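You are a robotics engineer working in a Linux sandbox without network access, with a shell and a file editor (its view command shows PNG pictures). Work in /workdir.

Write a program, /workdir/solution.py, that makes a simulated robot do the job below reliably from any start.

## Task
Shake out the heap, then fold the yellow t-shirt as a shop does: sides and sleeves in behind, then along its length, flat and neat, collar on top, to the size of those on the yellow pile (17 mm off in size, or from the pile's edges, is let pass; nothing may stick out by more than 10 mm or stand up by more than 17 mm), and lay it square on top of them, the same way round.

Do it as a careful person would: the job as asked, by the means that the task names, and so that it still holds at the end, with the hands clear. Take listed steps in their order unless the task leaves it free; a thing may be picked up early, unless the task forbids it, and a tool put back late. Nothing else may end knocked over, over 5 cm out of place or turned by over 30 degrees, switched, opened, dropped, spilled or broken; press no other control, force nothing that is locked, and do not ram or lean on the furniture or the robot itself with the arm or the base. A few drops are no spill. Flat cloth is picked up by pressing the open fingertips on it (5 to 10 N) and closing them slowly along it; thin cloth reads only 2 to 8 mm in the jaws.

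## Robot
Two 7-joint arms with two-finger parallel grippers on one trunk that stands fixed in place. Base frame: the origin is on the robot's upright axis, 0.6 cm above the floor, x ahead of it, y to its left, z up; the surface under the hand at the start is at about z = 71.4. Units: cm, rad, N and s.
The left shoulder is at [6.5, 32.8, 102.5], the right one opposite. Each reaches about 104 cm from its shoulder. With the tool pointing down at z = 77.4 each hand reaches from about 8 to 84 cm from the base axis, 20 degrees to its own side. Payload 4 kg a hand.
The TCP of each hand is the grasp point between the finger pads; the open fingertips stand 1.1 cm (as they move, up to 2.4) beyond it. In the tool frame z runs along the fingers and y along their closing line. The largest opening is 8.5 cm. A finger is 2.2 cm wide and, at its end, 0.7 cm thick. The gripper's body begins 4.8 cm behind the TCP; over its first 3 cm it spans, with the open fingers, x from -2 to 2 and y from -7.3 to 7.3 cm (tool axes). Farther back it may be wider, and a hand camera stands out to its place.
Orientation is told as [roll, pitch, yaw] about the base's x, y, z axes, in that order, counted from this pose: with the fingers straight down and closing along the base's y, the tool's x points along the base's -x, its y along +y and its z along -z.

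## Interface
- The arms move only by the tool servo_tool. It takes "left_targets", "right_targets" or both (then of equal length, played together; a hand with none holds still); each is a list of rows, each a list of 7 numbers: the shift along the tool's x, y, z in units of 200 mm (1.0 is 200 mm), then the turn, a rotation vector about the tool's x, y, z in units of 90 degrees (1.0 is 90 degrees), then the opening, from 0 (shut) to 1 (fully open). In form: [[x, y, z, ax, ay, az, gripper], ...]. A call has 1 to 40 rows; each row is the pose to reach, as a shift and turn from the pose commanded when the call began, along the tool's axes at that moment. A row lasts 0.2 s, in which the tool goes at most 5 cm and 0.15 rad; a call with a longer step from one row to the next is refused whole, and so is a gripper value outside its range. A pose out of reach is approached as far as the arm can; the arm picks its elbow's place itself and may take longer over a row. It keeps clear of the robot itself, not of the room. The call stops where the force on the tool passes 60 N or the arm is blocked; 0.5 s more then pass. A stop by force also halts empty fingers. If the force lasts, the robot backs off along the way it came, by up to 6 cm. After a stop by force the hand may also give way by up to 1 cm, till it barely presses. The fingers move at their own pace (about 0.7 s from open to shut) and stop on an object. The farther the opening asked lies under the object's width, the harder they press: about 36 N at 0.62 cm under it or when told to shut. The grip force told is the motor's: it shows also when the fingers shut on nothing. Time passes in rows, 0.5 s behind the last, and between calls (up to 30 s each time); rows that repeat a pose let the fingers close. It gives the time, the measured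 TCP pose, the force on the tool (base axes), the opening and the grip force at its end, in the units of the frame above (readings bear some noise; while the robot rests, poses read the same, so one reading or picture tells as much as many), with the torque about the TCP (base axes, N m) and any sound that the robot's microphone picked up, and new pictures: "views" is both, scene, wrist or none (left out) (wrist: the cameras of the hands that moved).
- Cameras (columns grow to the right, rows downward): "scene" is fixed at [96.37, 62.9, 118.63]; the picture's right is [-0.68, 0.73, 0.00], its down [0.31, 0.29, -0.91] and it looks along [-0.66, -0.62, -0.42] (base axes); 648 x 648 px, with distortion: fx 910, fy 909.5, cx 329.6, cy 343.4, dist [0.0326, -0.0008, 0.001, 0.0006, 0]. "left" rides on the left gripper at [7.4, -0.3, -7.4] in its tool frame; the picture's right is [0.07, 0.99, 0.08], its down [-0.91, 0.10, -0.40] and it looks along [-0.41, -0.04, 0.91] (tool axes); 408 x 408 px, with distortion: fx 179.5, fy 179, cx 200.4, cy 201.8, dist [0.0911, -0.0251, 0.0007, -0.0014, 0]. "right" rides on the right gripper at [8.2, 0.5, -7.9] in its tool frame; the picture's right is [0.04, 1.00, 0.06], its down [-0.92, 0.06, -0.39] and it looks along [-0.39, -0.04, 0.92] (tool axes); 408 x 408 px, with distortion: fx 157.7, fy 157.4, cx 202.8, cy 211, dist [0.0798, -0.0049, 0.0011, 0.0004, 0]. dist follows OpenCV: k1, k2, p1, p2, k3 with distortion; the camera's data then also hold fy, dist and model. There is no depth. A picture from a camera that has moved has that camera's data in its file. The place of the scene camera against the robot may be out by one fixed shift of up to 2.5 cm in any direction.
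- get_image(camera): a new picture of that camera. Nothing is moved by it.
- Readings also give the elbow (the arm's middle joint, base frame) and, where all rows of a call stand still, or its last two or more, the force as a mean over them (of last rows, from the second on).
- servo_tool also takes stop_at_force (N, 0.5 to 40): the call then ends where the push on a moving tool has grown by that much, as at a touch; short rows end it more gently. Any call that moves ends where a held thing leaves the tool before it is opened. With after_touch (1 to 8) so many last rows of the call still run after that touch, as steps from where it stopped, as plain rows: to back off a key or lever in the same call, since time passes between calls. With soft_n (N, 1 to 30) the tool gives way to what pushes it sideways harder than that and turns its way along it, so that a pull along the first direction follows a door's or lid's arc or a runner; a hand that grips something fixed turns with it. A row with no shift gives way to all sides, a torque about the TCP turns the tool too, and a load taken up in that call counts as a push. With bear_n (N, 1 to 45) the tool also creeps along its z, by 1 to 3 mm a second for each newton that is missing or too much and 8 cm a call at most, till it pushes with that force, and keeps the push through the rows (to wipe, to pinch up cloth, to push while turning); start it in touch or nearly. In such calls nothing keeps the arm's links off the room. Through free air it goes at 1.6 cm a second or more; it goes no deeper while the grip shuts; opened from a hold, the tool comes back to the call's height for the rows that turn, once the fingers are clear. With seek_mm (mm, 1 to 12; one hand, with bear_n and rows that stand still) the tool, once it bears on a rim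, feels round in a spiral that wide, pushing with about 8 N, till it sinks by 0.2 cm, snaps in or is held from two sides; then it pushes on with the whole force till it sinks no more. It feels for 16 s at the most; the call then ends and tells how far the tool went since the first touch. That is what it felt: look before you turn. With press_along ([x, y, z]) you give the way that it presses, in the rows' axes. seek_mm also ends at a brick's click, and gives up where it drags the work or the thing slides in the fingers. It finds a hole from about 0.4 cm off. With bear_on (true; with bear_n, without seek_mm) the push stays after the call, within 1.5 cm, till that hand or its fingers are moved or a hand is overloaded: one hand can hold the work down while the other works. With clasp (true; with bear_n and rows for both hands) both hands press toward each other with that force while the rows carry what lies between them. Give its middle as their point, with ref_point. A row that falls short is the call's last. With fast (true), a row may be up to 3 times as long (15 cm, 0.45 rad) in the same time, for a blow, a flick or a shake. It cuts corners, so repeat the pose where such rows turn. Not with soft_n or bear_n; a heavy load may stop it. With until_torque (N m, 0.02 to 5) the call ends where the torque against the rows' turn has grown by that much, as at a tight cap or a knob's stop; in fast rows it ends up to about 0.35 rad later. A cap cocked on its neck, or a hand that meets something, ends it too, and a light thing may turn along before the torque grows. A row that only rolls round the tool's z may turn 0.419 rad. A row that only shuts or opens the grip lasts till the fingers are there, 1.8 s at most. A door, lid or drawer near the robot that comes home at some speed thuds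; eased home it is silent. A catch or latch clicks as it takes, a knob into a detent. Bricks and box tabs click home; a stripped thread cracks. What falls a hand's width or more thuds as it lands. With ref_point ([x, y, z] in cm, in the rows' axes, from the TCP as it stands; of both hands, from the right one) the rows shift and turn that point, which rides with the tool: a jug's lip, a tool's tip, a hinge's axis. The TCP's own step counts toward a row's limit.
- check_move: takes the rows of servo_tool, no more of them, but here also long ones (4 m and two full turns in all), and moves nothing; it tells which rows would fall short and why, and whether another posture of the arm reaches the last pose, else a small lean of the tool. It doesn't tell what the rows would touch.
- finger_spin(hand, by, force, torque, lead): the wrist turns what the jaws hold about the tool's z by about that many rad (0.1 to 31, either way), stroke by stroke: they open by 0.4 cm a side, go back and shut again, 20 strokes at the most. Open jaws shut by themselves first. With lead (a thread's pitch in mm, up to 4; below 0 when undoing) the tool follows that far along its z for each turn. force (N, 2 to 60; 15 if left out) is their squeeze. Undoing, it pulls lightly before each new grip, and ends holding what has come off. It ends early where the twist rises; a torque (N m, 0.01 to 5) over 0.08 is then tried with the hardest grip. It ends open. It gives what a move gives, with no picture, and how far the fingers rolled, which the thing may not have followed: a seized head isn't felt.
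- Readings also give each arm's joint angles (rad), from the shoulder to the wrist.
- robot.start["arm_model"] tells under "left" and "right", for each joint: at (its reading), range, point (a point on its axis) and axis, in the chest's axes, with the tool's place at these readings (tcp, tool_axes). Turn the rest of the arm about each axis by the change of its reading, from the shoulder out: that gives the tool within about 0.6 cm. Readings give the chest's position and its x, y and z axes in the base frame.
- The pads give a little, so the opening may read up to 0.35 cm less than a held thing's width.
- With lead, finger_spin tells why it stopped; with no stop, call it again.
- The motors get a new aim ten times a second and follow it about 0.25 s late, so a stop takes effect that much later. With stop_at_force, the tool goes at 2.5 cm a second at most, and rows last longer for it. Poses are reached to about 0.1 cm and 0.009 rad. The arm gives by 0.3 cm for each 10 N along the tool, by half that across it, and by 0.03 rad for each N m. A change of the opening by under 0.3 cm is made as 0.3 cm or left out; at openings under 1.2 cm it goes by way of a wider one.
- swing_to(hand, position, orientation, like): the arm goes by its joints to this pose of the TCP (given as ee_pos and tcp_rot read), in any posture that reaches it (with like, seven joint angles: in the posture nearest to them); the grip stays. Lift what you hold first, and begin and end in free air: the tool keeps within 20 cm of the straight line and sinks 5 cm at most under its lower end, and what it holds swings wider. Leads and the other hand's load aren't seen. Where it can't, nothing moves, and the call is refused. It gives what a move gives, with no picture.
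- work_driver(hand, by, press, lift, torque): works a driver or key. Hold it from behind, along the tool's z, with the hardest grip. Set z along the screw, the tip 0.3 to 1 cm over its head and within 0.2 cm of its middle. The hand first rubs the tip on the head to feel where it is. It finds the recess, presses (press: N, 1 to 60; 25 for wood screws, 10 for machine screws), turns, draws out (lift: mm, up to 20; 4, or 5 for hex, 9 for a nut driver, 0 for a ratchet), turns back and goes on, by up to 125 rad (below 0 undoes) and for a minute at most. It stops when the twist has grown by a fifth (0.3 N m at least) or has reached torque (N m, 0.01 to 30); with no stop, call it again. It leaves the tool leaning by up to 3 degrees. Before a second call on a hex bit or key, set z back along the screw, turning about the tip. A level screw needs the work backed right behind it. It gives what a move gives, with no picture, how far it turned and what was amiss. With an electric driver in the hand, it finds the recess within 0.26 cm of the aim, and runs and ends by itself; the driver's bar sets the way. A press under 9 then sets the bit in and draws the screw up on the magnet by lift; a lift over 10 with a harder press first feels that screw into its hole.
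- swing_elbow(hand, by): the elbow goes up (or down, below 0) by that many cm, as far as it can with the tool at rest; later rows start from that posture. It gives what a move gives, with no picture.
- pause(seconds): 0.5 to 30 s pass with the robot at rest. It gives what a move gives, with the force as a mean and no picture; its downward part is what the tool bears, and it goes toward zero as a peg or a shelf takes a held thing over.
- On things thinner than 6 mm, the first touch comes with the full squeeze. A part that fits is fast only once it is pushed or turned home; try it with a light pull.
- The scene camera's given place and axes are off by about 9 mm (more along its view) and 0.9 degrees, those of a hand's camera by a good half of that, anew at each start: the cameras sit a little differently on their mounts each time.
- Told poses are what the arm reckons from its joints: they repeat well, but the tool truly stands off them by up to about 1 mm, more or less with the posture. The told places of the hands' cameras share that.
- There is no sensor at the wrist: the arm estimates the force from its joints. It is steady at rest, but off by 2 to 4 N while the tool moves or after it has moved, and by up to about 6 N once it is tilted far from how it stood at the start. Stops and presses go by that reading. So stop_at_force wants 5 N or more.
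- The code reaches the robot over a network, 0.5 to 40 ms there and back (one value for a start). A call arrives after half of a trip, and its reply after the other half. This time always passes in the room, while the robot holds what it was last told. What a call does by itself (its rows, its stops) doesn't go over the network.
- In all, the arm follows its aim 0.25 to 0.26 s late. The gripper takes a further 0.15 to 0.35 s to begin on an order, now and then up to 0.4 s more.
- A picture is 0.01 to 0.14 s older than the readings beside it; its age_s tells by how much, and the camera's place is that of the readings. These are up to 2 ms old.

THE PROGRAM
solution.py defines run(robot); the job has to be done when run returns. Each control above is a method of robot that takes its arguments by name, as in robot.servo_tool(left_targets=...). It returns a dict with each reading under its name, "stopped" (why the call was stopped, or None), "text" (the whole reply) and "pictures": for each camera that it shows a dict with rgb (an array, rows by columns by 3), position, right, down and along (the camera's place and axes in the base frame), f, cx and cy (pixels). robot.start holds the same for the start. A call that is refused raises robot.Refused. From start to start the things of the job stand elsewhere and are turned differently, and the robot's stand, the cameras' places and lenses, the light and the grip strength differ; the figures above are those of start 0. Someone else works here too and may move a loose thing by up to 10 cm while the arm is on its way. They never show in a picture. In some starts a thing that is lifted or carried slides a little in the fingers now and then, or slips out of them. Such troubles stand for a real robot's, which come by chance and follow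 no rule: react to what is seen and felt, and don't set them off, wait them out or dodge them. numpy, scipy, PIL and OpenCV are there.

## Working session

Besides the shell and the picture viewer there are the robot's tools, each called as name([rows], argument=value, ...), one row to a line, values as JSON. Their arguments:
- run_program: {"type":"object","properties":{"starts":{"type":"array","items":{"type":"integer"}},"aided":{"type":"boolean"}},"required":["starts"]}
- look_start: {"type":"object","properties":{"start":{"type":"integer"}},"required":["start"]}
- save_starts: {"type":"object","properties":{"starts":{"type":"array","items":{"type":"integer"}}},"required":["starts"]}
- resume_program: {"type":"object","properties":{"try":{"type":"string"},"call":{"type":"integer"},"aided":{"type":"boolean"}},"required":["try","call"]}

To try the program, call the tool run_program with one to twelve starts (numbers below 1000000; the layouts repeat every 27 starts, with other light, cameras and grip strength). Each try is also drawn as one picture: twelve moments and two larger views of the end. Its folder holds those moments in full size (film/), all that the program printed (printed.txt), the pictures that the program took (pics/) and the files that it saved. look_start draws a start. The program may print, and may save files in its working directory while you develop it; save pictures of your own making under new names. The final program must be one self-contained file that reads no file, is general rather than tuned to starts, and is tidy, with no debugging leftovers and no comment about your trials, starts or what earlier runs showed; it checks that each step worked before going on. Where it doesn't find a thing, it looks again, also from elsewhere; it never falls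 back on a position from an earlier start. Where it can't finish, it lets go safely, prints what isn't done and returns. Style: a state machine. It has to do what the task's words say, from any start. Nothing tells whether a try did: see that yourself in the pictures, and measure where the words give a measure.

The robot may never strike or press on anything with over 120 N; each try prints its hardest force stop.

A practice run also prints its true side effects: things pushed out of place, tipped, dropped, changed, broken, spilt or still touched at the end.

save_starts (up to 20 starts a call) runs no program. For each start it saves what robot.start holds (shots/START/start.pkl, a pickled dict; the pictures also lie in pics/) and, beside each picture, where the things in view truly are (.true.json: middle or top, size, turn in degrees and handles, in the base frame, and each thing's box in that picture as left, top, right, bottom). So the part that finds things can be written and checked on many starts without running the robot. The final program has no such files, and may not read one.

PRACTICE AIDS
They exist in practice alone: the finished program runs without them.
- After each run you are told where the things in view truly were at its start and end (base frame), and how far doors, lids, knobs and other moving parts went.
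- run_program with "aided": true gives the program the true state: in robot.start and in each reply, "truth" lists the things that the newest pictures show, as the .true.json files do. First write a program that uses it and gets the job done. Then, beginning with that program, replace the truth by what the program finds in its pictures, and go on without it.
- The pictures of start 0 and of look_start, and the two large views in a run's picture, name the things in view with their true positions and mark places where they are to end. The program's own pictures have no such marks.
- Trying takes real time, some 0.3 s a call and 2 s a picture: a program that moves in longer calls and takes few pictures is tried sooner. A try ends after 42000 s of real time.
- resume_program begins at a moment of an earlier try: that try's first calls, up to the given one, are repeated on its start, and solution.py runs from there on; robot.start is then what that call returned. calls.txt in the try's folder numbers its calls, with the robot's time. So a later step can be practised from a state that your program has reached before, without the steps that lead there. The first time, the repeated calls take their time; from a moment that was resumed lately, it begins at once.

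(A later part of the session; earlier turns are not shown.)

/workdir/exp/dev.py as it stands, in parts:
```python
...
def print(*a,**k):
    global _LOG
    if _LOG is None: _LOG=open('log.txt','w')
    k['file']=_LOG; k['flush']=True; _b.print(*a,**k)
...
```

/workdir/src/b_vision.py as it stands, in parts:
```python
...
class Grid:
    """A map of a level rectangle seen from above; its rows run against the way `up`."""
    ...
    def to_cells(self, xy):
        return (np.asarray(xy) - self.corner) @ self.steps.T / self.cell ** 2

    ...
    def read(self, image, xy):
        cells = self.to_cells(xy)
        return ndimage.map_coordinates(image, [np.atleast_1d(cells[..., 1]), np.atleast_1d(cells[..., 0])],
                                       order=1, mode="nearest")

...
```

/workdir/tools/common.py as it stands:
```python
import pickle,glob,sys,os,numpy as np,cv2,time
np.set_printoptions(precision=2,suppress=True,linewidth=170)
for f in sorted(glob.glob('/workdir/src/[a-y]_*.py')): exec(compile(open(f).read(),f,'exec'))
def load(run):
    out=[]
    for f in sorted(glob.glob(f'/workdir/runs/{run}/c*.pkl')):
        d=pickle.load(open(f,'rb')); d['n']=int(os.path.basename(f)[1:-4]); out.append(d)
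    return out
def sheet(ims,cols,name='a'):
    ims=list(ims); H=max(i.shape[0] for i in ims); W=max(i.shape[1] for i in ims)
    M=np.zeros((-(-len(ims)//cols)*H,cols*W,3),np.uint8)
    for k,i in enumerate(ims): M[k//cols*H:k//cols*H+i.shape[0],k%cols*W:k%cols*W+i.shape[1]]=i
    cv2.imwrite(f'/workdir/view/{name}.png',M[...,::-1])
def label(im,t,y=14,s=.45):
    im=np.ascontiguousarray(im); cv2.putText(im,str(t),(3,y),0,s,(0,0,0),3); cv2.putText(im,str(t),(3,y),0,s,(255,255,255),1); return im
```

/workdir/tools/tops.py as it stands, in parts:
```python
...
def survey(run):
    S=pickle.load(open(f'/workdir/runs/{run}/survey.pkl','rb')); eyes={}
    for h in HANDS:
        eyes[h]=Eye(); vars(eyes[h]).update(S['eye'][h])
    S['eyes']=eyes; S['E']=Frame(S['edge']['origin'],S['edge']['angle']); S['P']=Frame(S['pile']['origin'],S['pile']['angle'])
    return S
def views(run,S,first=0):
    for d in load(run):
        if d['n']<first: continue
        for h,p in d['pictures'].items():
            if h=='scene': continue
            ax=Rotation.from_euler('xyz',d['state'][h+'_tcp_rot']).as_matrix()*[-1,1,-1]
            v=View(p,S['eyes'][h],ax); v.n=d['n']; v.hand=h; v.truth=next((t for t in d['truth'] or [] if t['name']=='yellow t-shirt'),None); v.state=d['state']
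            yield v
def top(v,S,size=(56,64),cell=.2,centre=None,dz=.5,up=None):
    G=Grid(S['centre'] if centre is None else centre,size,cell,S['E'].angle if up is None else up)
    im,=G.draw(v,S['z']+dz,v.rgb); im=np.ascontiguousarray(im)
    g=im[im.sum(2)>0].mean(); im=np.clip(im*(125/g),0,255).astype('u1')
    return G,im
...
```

View /workdir/view/a.png

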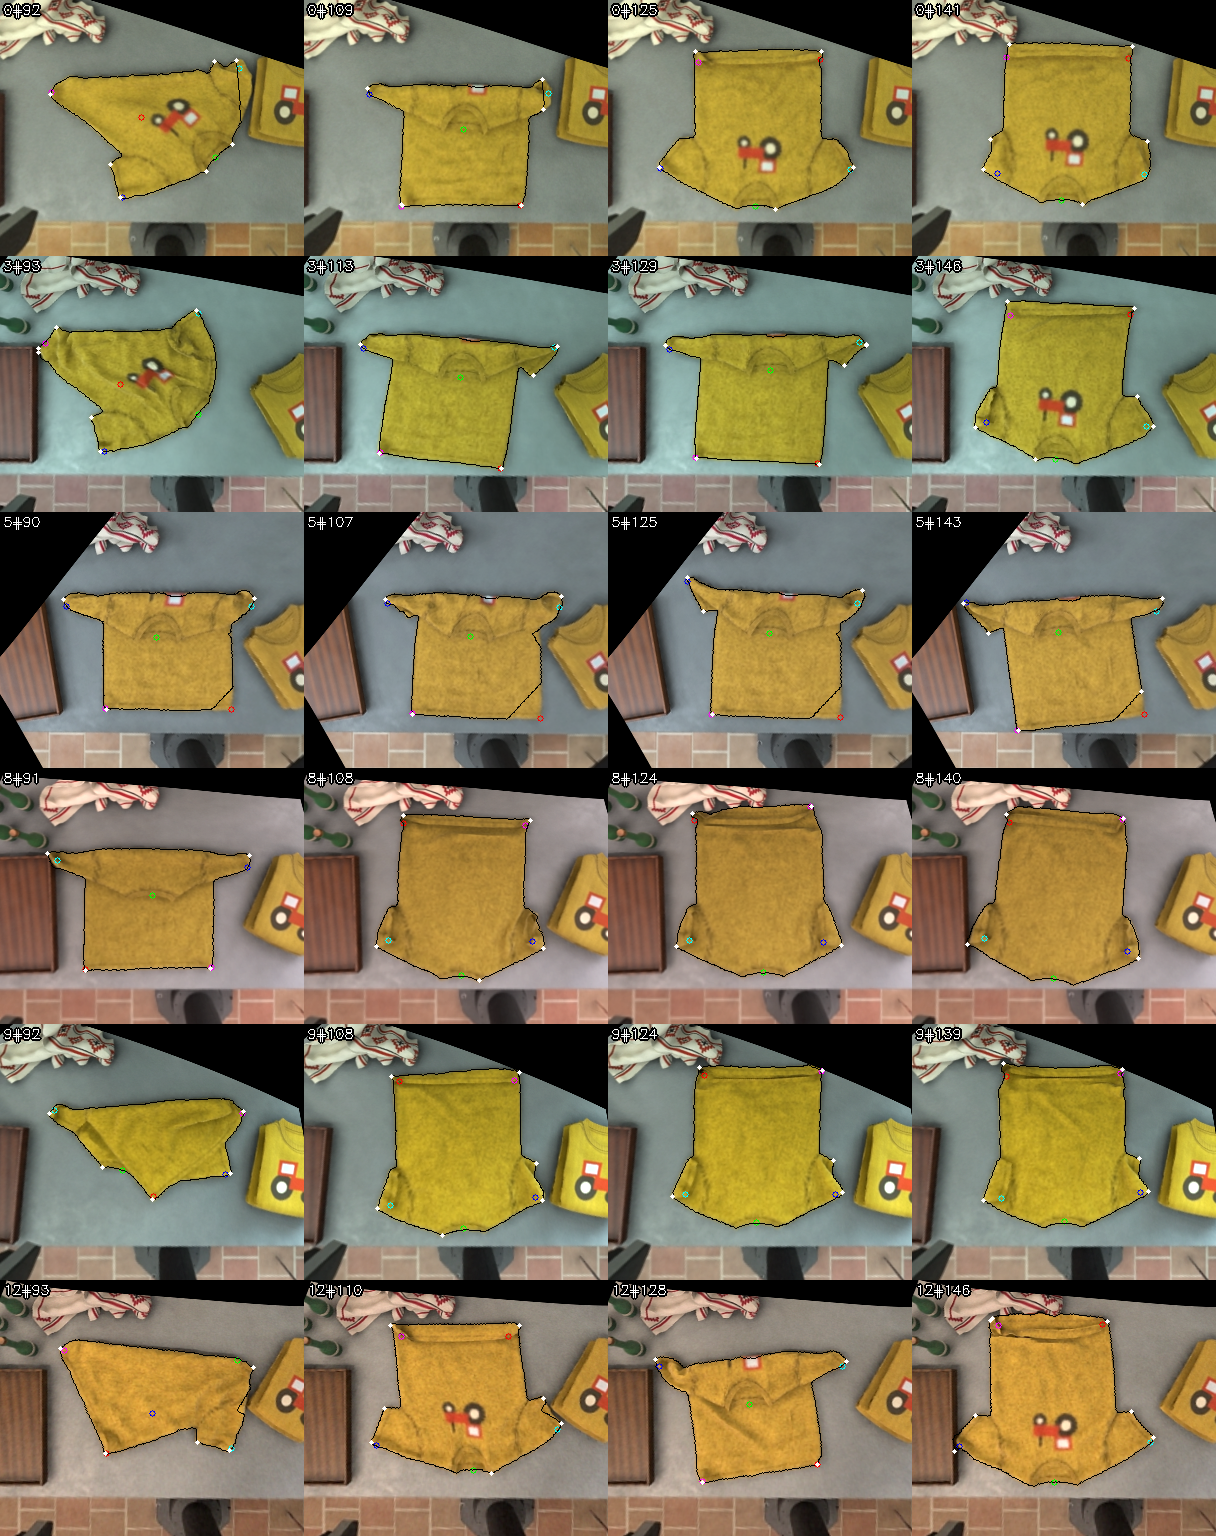

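```bash
cd /workdir && cat tools/place.py; cat > tools/maps.py <<'EOF'
exec(open('/workdir/tools/tops.py').read())
ims=[]
for run in sorted(glob.glob('/workdir/runs/007*')+glob.glob('/workdir/runs/012*'),key=lambda r:int(r.split('start')[1])):
    run=os.path.basename(run); S=survey(run); V=[v for v in views(run,S)]
    V=[v for v in V if v.position[2]-S['z']>44 and np.linalg.norm(v.position[:2]-S['centre'])<25 and v.n>30]
    v=V[1] if len(V)>1 else V[0]
    G,im=top(v,S,size=(80,100),cell=.4,centre=S['centre']+4*S['E'].ahead,dz=0)
    g=Grid(S['heap'],(130,130),.5); room=g.read(S['room'],G.points)
    cs=cv2.findContours((room>0).astype('u1'),cv2.RETR_LIST,cv2.CHAIN_APPROX_NONE)[0]; cv2.drawContours(im,cs,-1,(0,255,0),1)
    for sh,col in (((6.5,32.8),(255,0,0)),((6.5,-32.8),(0,0,255))):
        for r in (72,88): cv2.circle(im,tuple(np.round(G.to_cells(sh)).astype(int)),int(r/.4),col,1)
    ims.append(label(im,run[9:]+' %.0f'%np.degrees(S['E'].angle)))
sheet(ims,6)
EOF
python3 tools/maps.py
```

```text
exec(open('/workdir/tools/tops.py').read())
ims=[]; RS=np.array([6,-33]); LS=np.array([6,33])
for run in sorted(glob.glob('runs/007*')+glob.glob('runs/012*')):
    run=run[5:]; S=survey(run); E=S['E']; T=Grid(S['heap'],(130,130),.5)
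    obst=T.depth(~((S['room']<=0)&(E.into(T.points)[...,0]>2.5)))
    out=[]
    for amax in (0,25):
        best=None
        for a in np.radians(np.arange(-amax,amax+1,5)):
            for u in np.arange(-25,15,1.):
                F=Frame(E.out((45,u)),E.angle+a+np.pi); v=E.into(F.out([[41.6,9.7],[41.6,-9.7],[43.5,5],[43.5,-5]]))[:,0].min()
                F=Frame(F.origin+(1.5-v)*E.ahead,F.angle)
                m=T.read(obst,F.out(RIM)).min(); rs=np.linalg.norm(F.out((32.3,-23))-RS); rh=np.linalg.norm(F.out((1,7.5))-RS); lh=np.linalg.norm(F.out((1,-7.5))-LS)
                cost=3*max(0,3-m)+max(0,rh-92)+max(0,lh-92)+.3*max(0,rs-94)+5*abs(a)-.01*m
                if best is None or cost<best[0]: best=(cost,F,f'a{np.degrees(a):4.0f} m{m:5.1f} Rslv{rs:4.0f} Rhem{rh:4.0f} Lhem{lh:4.0f}')
        out.append(best[2])
    print(run,*out,f"Lpile {np.linalg.norm(S['P'].out((8,7))-LS):.0f} edge {np.degrees(E.angle):.0f} dz {S['pile_z']-S['z']:.2f}",sep=' | ')
```

View /workdir/view/a.png

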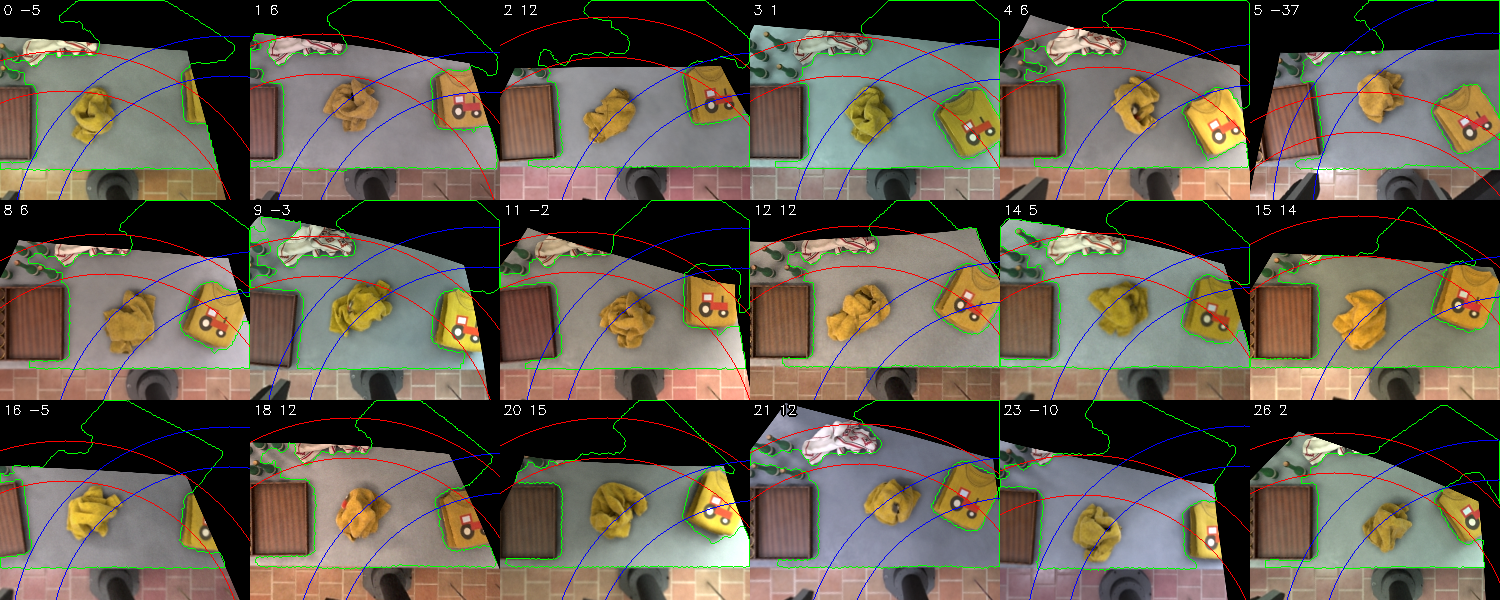

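```bash
cd /workdir && python3 tools/place.py
```

```text
007_start0 | a   0 m  1.0 Rslv  79 Rhem  85 Lhem  86 | a  10 m  2.0 Rslv  79 Rhem  90 Lhem  84 | Lpile 92 edge -5 dz 3.70
007_start12 | a   0 m  0.9 Rslv  95 Rhem 100 Lhem  75 | a   0 m  0.9 Rslv  95 Rhem 100 Lhem  75 | Lpile 81 edge 12 dz 3.34
007_start3 | a   0 m  0.5 Rslv  89 Rhem  92 Lhem  80 | a   0 m  0.5 Rslv  89 Rhem  92 Lhem  80 | Lpile 70 edge 1 dz 3.95
007_start5 | a   0 m  0.1 Rslv  73 Rhem  71 Lhem 101 | a   0 m  0.1 Rslv  73 Rhem  71 Lhem 101 | Lpile 86 edge -37 dz 3.69
007_start8 | a   0 m -1.2 Rslv  95 Rhem  98 Lhem  78 | a -25 m -1.0 Rslv  99 Rhem  87 Lhem  82 | Lpile 78 edge 6 dz 3.49
007_start9 | a   0 m -0.2 Rslv  81 Rhem  84 Lhem  80 | a -25 m  3.1 Rslv  87 Rhem  75 Lhem  85 | Lpile 82 edge -3 dz 3.86
012_start1 | a   0 m  1.2 Rslv  85 Rhem  92 Lhem  79 | a -10 m  2.0 Rslv  89 Rhem  89 Lhem  82 | Lpile 85 edge 6 dz 3.47
012_start11 | a   0 m  0.9 Rslv  82 Rhem  85 Lhem  78 | a   5 m  1.2 Rslv  82 Rhem  87 Lhem  78 | Lpile 84 edge -2 dz 3.33
012_start14 | a   0 m  0.4 Rslv  94 Rhem  96 Lhem  78 | a   0 m  0.4 Rslv  94 Rhem  96 Lhem  78 | Lpile 79 edge 5 dz 3.51
012_start15 | a   0 m -0.3 Rslv  93 Rhem  98 Lhem  71 | a  -5 m -0.5 Rslv  94 Rhem  96 Lhem  73 | Lpile 76 edge 14 dz 4.10
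012_start16 | a   0 m  1.2 Rslv  84 Rhem  86 Lhem  82 | a -15 m  2.9 Rslv  85 Rhem  80 Lhem  86 | Lpile 83 edge -5 dz 3.20
012_start18 | a   0 m  0.7 Rslv  93 Rhem  97 Lhem  72 | a   0 m  0.7 Rslv  93 Rhem  97 Lhem  72 | Lpile 67 edge 12 dz 3.96
012_start2 | a   0 m  0.1 Rslv  93 Rhem  97 Lhem  72 | a   0 m  0.1 Rslv  93 Rhem  97 Lhem  72 | Lpile 73 edge 12 dz 3.50
012_start20 | a   0 m  0.4 Rslv  96 Rhem 100 Lhem  72 | a -25 m -0.7 Rslv 103 Rhem  92 Lhem  75 | Lpile 76 edge 15 dz 3.54
012_start21 | a   0 m  0.9 Rslv  95 Rhem  99 Lhem  75 | a   0 m  0.9 Rslv  95 Rhem  99 Lhem  75 | Lpile 81 edge 12 dz 3.48
012_start23 | a   0 m  0.8 Rslv  90 Rhem  89 Lhem  87 | a -25 m  2.9 Rslv  89 Rhem  76 Lhem  91 | Lpile 81 edge -10 dz 3.26
012_start26 | a   0 m  0.5 Rslv  83 Rhem  89 Lhem  80 | a   5 m  0.7 Rslv  83 Rhem  91 Lhem  79 | Lpile 75 edge 2 dz 3.44
012_start4 | a   0 m  0.5 Rslv  93 Rhem  95 Lhem  76 | a   0 m  0.5 Rslv  93 Rhem  95 Lhem  76 | Lpile 64 edge 6 dz 3.72
```

```bash
cd /workdir && python3 - <<'EOF'
import pickle,numpy as np
d=pickle.load(open('shots/0/start.pkl','rb'))
print(d['arm_model']['left']['range'])
EOF
sed -n 60,125p runs/007_start8/log.txt | cut -c1-230; python3 - <<'EOF'
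import json,glob
for s in (0,8):
    for f in sorted(glob.glob(f'/workdir/shots/{s}/pics/*true.json'))[:1]:
        print(open(f).read()[:1800].replace('\n','').replace('  ',''))
EOF
```

```text
[[-3.05433, 3.05433], [-2.19911, 2.19911], [-3.05433, 3.05433], [0.03491, 2.53073], [-3.05433, 3.05433], [-2.04204, 2.04204], [-3.05433, 3.05433]]
   #46 servo_tool l6  t=69.1 real=56 | l [76.8, 13.64, 74.4] F[-0.2, 0.5, 1.4] o=1.52
   #47 servo_tool l10 {'bear_n': 9} t=71.6 real=57 | l [76.8, 13.6, 73.6] F[-2.6, 1.1, 8.6] o=1.56
felt 71.12679927950957 70.91453473670624 [-2.6  1.1  8.6]
   #48 servo_tool l2  t=73.3 real=59 | l [76.71, 13.66, 79.58] F[0.6, 0.1, 1.9] o=1.52
centre [64.35 30.68] [23.5   2.52] z 71.12679927950957 pile [66.61 -4.43] -18.09227708510296 74.61453473670625
   #49 servo_tool l6 r6 {'fast': True} t=75.8 real=61 | l [61.13, 30.66, 110.59] F[-0.3, -0.1, 0.4] o=8.52 | r [47.64, -38.18, 105.49] F[0.2, -0.3, 0.3] o=8.52
   #50 pause  {'seconds': 0.5} t=76.8 real=61 | l [61.14, 30.66, 110.61] F[-0.3, 0.1, 0.8] o=8.52 | r [47.64, -38.18, 105.49] F[0.2, -0.2, 0.2] o=8.52
   #51 get_image  {'camera': 'left'} t= real=62
      truth [[58.2, 37.4, 71.4], [60.9, 33.4, 72.8], [48.8, 34.3, 72.9], [69.1, 21.1, 71.3]] neck [53.9, 35.4, 71.3] open 0.25 top 78.6 
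   #52 servo_tool l4 {'fast': True} t=78.3 real=63 | l [69.89, 20.93, 88.79] F[-0.2, 1.2, 0.4] o=4.04
   #53 servo_tool l5  t=79.8 real=71 | l [69.86, 20.98, 73.66] F[0.8, 0.8, 2.4] o=4.04
   #54 servo_tool l4 {'bear_n': 7} t=81.1 real=84 | l [69.93, 20.97, 73.61] F[-0.6, 1.1, 7.4] o=4.08
   #55 servo_tool l3  t=87.7 real=167 | l [70.0, 21.04, 73.8] F[-0.8, 0.3, 8.0] o=0.52
PINCH True
   #56 servo_tool l9 {'fast': True} t=90.0 real=192 | l [62.5, 18.99, 130.82] F[1.2, 2.4, -1.4] o=0.32
   #57 servo_tool l5 {'fast': True} t=93.7 real=223 | l [62.48, 18.94, 130.92] F[0.1, 2.4, -0.6] o=0.32
   #58 servo_tool l11 {'fast': True} t=96.5 real=250 | l [59.97, 53.54, 90.01] F[-0.2, -0.7, 1.8] o=0.32
   #59 servo_tool r7 {'fast': True} t=98.8 real=272 | r [56.71, 16.42, 100.3] F[0.4, 0.3, -0.3] o=8.52
   #60 pause  {'seconds': 0.5} t=99.8 real=282 | l [60.01, 53.41, 90.04] F[2.0, -0.4, 1.2] o=0.32 | r [56.75, 16.39, 100.35] F[0.0, -0.1, 0.3] o=8.52
   #61 get_image  {'camera': 'right'} t= real=282
      truth [[57.0, 29.8, 73.1], [71.3, 17.9, 71.4], [63.1, 16.2, 71.3], [59.6, 53.3, 87.5]] neck [56.1, 39.0, 71.6] open 0.35 top 89.1 
TAIL [64.85 14.93] [16.82  7.1   2.17 38.73]
   #62 servo_tool r4 {'fast': True} t=101.9 real=302 | r [64.42, 16.39, 89.41] F[0.1, -0.4, 0.3] o=4.0
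   #63 servo_tool r5  t=103.5 real=317 | r [64.51, 16.52, 74.52] F[-0.1, 0.5, 1.2] o=4.0
   #64 servo_tool r4 {'bear_n': 7} t=104.8 real=329 | r [64.72, 16.54, 73.94] F[-1.3, 1.3, 4.1] o=4.0
   #65 servo_tool r3  t=106.9 real=353 | r [64.73, 16.56, 74.04] F[-0.5, -0.1, 4.8] o=0.32
PINCH True
   #66 servo_tool l1  t=108.2 real=368 | l [59.99, 53.42, 90.06] F[1.1, 1.4, 1.7] o=4.48
   #67 servo_tool l4 r4 {'fast': True} t=109.7 real=382 | l [31.59, 66.31, 104.97] F[1.8, 0.3, 1.9] o=4.48 | r [64.5, 16.44, 93.25] F[-0.4, 1.2, 0.0] o=0.32
   #68 servo_tool r8 {'fast': True} t=111.9 real=401 | r [59.72, 40.7, 129.57] F[-0.3, 1.4, -0.9] o=0.28
   #69 servo_tool r5 {'fast': True} t=115.5 real=430 | r [59.74, 40.73, 129.54] F[0.6, 1.1, -0.8] o=0.28
   #70 servo_tool r11 {'fast': True} t=118.3 real=453 | r [64.48, 7.59, 90.29] F[-0.4, 0.1, 1.4] o=0.28
   #71 servo_tool l5 {'fast': True} t=120.6 real=472 | l [57.31, 38.34, 100.96] F[0.5, -0.7, 1.2] o=8.52
   #72 pause  {'seconds': 0.5} t=121.6 real=482 | l [57.3, 38.35, 100.92] F[0.6, -0.5, 1.2] o=8.52 | r [64.52, 7.63, 90.24] F[0.2, 0.2, 0.0] o=0.28
   #73 get_image  {'camera': 'left'} t= real=482
      truth [[69.5, 48.0, 71.4], [65.0, 20.5, 71.4], [63.7, 7.1, 88.5], [59.9, 48.3, 71.5]] neck [55.8, 23.0, 72.1] open 0.38 top 89.5 
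TAIL [59.85 49.43] [ 9.75 29.38 42.5   1.13]
   #74 servo_tool l2 {'fast': True} t=123.8 real=504 | l [60.66, 48.09, 89.13] F[0.9, 0.4, 0.7] o=4.04
   #75 servo_tool l5  t=125.3 real=517 | l [60.66, 48.01, 73.91] F[1.2, -1.2, 0.8] o=4.04
   #76 servo_tool l4 {'bear_n': 7} t=126.6 real=529 | l [60.78, 48.04, 73.61] F[-0.4, 0.3, 6.0] o=4.04
   #77 servo_tool l3  t=128.9 real=558 | l [60.86, 47.95, 73.79] F[-0.5, -1.5, 5.4] o=0.24
PINCH True
   #78 servo_tool l9 r9 {'fast': True} t=132.1 real=586 | l [44.9, 49.79, 121.27] F[0.9, 0.1, -0.7] o=0.24 | r [48.63, 7.82, 121.17] F[-0.2, -0.1, 0.4] o=0.28
   #79 servo_tool l5 r5 {'fast': True} t=136.3 real=625 | l [44.93, 49.81, 121.32] F[0.0, -0.3, 1.3] o=0.24 | r [48.65, 7.79, 121.3] F[0.6, 0.1, -0.1] o=0.28
   #80 servo_tool l1 r1  t=137.1 real=630 | l [44.83, 50.8, 121.29] F[-0.2, -1.0, 1.0] o=0.24 | r [48.72, 6.8, 121.26] F[1.1, 0.5, -0.1] o=0.28
   #81 servo_tool l1 r1  t=137.8 real=635 | l [44.74, 51.76, 121.27] F[0.1, -0.9, 0.2] o=0.24 | r [48.78, 5.84, 121.3] F[1.2, 1.3, -0.5] o=0.28
   #82 servo_tool l1 r1  t=138.5 real=641 | l [44.66, 52.81, 121.31] F[0.7, -3.1, 1.7] o=0.24 | r [48.82, 4.89, 121.21] F[0.4, 3.1, -0.2] o=0.28
   #83 servo_tool l1 r1  t=139.4 real=649 | l [44.6, 53.65, 121.27] F[1.5, -5.6, 1.0] o=0.28 | r [48.94, 4.03, 121.21] F[-0.8, 5.1, 0.0] o=0.28
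STRETCH (42.0, 0.2) (44.0, 0.7, 0.24, 0.28) (46.0, 1.0, 0.24, 0.28) (48.0, 3.1, 0.24, 0.28) (50.0, 5.4, 0.28, 0.28)
   #84 servo_tool l1 r1  t=140.1 real=656 | l [44.63, 52.84, 121.31] F[0.9, -2.5, 1.1] o=0.24 | r [48.87, 4.87, 121.3] F[0.7, 1.9, 0.0] o=0.28
   #85 servo_tool l5 r5 {'fast': True} t=143.0 real=684 | l [44.62, 52.79, 121.26] F[-0.1, -2.3, 0.1] o=0.24 | r [48.9, 4.87, 121.32] F[-0.2, 2.3, -0.2] o=0.28
   #86 servo_tool l20 r20 {'views': 'scene'} t=147.5 real=737 | l [71.63, 55.48, 75.96] F[-2.6, -2.2, 16.9] o=0.24 | r [75.42, 7.56, 74.91] F[-0.2, 2.1, 0.9] o=0.28
      truth [[44.8, 45.3, 72.3], [47.5, 14.4, 72.5], [75.0, 7.3, 73.0], [70.8, 55.0, 73.6]] neck [65.4, 30.2, 72.3] open 0.67 top 75.3 
   #87 servo_tool l1 r1  t=149.7 real=760 | l [71.65, 55.43, 75.99] F[1.3, 0.0, 1.7] o=4.44 | r [75.54, 7.34, 74.73] F[0.9, -0.4, 1.2] o=4.52
   #88 servo_tool l9 r9 {'fast': True} t=153.1 real=768 | l [61.07, 31.19, 110.09] F[0.0, 0.1, 1.6] o=8.52 | r [47.49, -38.01, 105.41] F[0.6, 1.6, 0.4] o=4.52
   #89 swing_to  {'hand': 'left'} t=154.7 real=769 | l [61.19, 30.81, 111.3] F[0.9, 0.8, 1.2] o=8.52
   #90 pause  {'seconds': 0.5} t=155.7 real=769 | l [61.19, 30.81, 111.3] F[0.9, 0.7, 1.2] o=8.52 | r [47.49, -38.02, 105.4] F[0.6, 1.6, 0.5] o=4.52
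   #91 get_image  {'camera': 'left'} t= real=771
      truth [[44.6, 45.4, 72.2], [48.2, 14.3, 72.4], [73.9, 7.8, 71.4], [70.8, 55.2, 73.3]] neck [64.7, 30.8, 71.8] open 0.69 top 74.4 
LAID 0 {'name': 'yellow t-shirt', 'centre': [65.7, 31.4, 71.8], 'corners': [[48.2, 14.3, 72.4], [77.2, 9.0, 71.9], [72.7, 56.3, 71.8], [44.6, 45.4, 72.2]], 'top_z': 74.4, 'own_corners': [[44.6, 45.4, 72.2], [48.2, 14.3, 72.4], [73
exposed [0.25 0.2  0.13 1.54]
PAIR (np.float64(0.3578715938667219), {'left': array([45.69, 44.55, 70.96,  0.99,  0.  ,  0.  ,  4.  ]), 'right': array([49.45, 15.59, 70.96,  2.39, -0.  ,  0.  ,  4.  ])}, (0, 1))
   #92 servo_tool l10 r10 {'fast': True} t=158.9 real=773 | l [45.58, 44.51, 89.57] F[1.0, 0.7, 0.6] o=4.0 | r [49.32, 15.56, 89.28] F[-0.4, -0.2, 1.6] o=3.92
   #93 servo_tool l5 r5  t=160.4 real=777 | l [45.5, 44.55, 74.44] F[0.8, 0.1, 0.9] o=4.0 | r [49.33, 15.56, 74.13] F[-0.4, 0.2, 0.8] o=3.92
   #94 servo_tool l4 r4 {'bear_n': 7} t=161.7 real=787 | l [45.5, 44.53, 73.76] F[0.2, 0.1, 2.0] o=4.0 | r [49.42, 15.68, 73.6] F[-0.7, 0.4, 6.7] o=3.96
   #95 servo_tool l3 r3  t=172.5 real=887 | l [45.53, 44.47, 73.96] F[0.2, -0.7, 1.8] o=0.2 | r [49.48, 15.76, 73.8] F[0.4, 2.4, 5.1] o=0.36
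{"time_s": 0.0, "things": [{"name": "yellow t-shirt", "centre": [66.7, 17.1, 74.7], "corners": [[66.5, 8.0, 72.4], [77.8, 14.8, 72.5], [59.9, 25.9, 72.0], [56.1, 18.7, 72.8]], "top_z": 83.7, "own_corners": [[68.9, 20.1, 71.5], [69.6, 15.3, 71.6], [66.9, 10.8, 71.5], [59.6, 23.9, 71.5]], "lies_open": 0.19, "neck": [66.5, 12.3, 74.8], "box": [113, 206, 173, 269]}, {"name": "folded yellow t-shirt", "centre": [71.9, -29.6, 74.5], "size": [18.9, 22.9, 2.1], "yaw": -91.0, "tilt": 0, "foot_top_z": [73.5, 75.5], "box": [-12, 211, 24, 272]}, {"name": "folded yellow t-shirt", "centre": [72.0, -29.0, 72.4], "size": [18.9, 22.9, 2.1], "yaw": -94.0, "tilt": 0, "foot_top_z": [71.1, 73.6], "box": [-12, 204, 30, 265]}]}
{"time_s": 0.0, "things": [{"name": "yellow t-shirt", "centre": [59.7, 27.9, 73.4], "corners": [[70.9, 19.3, 71.8], [72.4, 30.7, 71.4], [48.0, 34.8, 72.1], [53.9, 20.0, 72.7]], "top_z": 78.6, "own_corners": [[58.2, 37.4, 71.4], [60.9, 33.4, 72.8], [48.8, 34.3, 72.9], [69.1, 21.1, 71.3]], "lies_open": 0.25, "neck": [53.9, 35.4, 71.3], "box": [59, 165, 150, 259]}, {"name": "welcome tray", "centre": [55.3, 67.8, 72.4], "size": [27.4, 28.4, 2.4], "yaw": -84.0, "tilt": 0, "foot_top_z": [71.2, 73.6], "box": [207, 151, 340, 265]}, {"name": "brandy flask", "centre": [75.2, 59.6, 76.1], "size": [3.6, 3.6, 9.8], "yaw": -86.0, "tilt": 0, "foot_top_z": [71.2, 81.0], "box": [214, 266, 227, 300]}, {"name": "folded yellow t-shirt", "centre": [66.6, -4.4, 74.3], "size": [18.9, 22.9, 2.1], "yaw": -108.0, "tilt": 0, "foot_top_z": [73.3, 75.4], "box": [-10, 201, 8, 271]}]}
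```

```bash
cd /workdir && ls runs/010_start8 runs/010_start8/film | head -50 | tr '\n' ' '; cat > /tmp/x.py <<'EOF'
exec(open('/workdir/tools/tops.py').read())
D=[d for d in load('010_start8') if 'scene' in d['pictures']]
print([d['n'] for d in D])
D+=[d for d in load('011_start8') if 'scene' in d['pictures']]
sheet([label(cv2.resize(d['pictures']['scene']['rgb'],(486,486)),d['n']) for d in (D[2],D[3],D[-3])],3)
EOF
python3 /tmp/x.py
```

```text
runs/010_start8: c003.pkl c014.pkl c025.pkl c037.pkl c049.pkl c061.pkl c074.pkl calls.txt film film.png log.txt pics printed.txt solution.py  runs/010_start8/film: 00_60s.png 01_78s.png 02_94s.png 03_112s.png 04_125s.png 05_148s.png 06_172s.png 07_204s.png 08_228s.png 09_269s.png 10_300s.png 11_348s.png []
```

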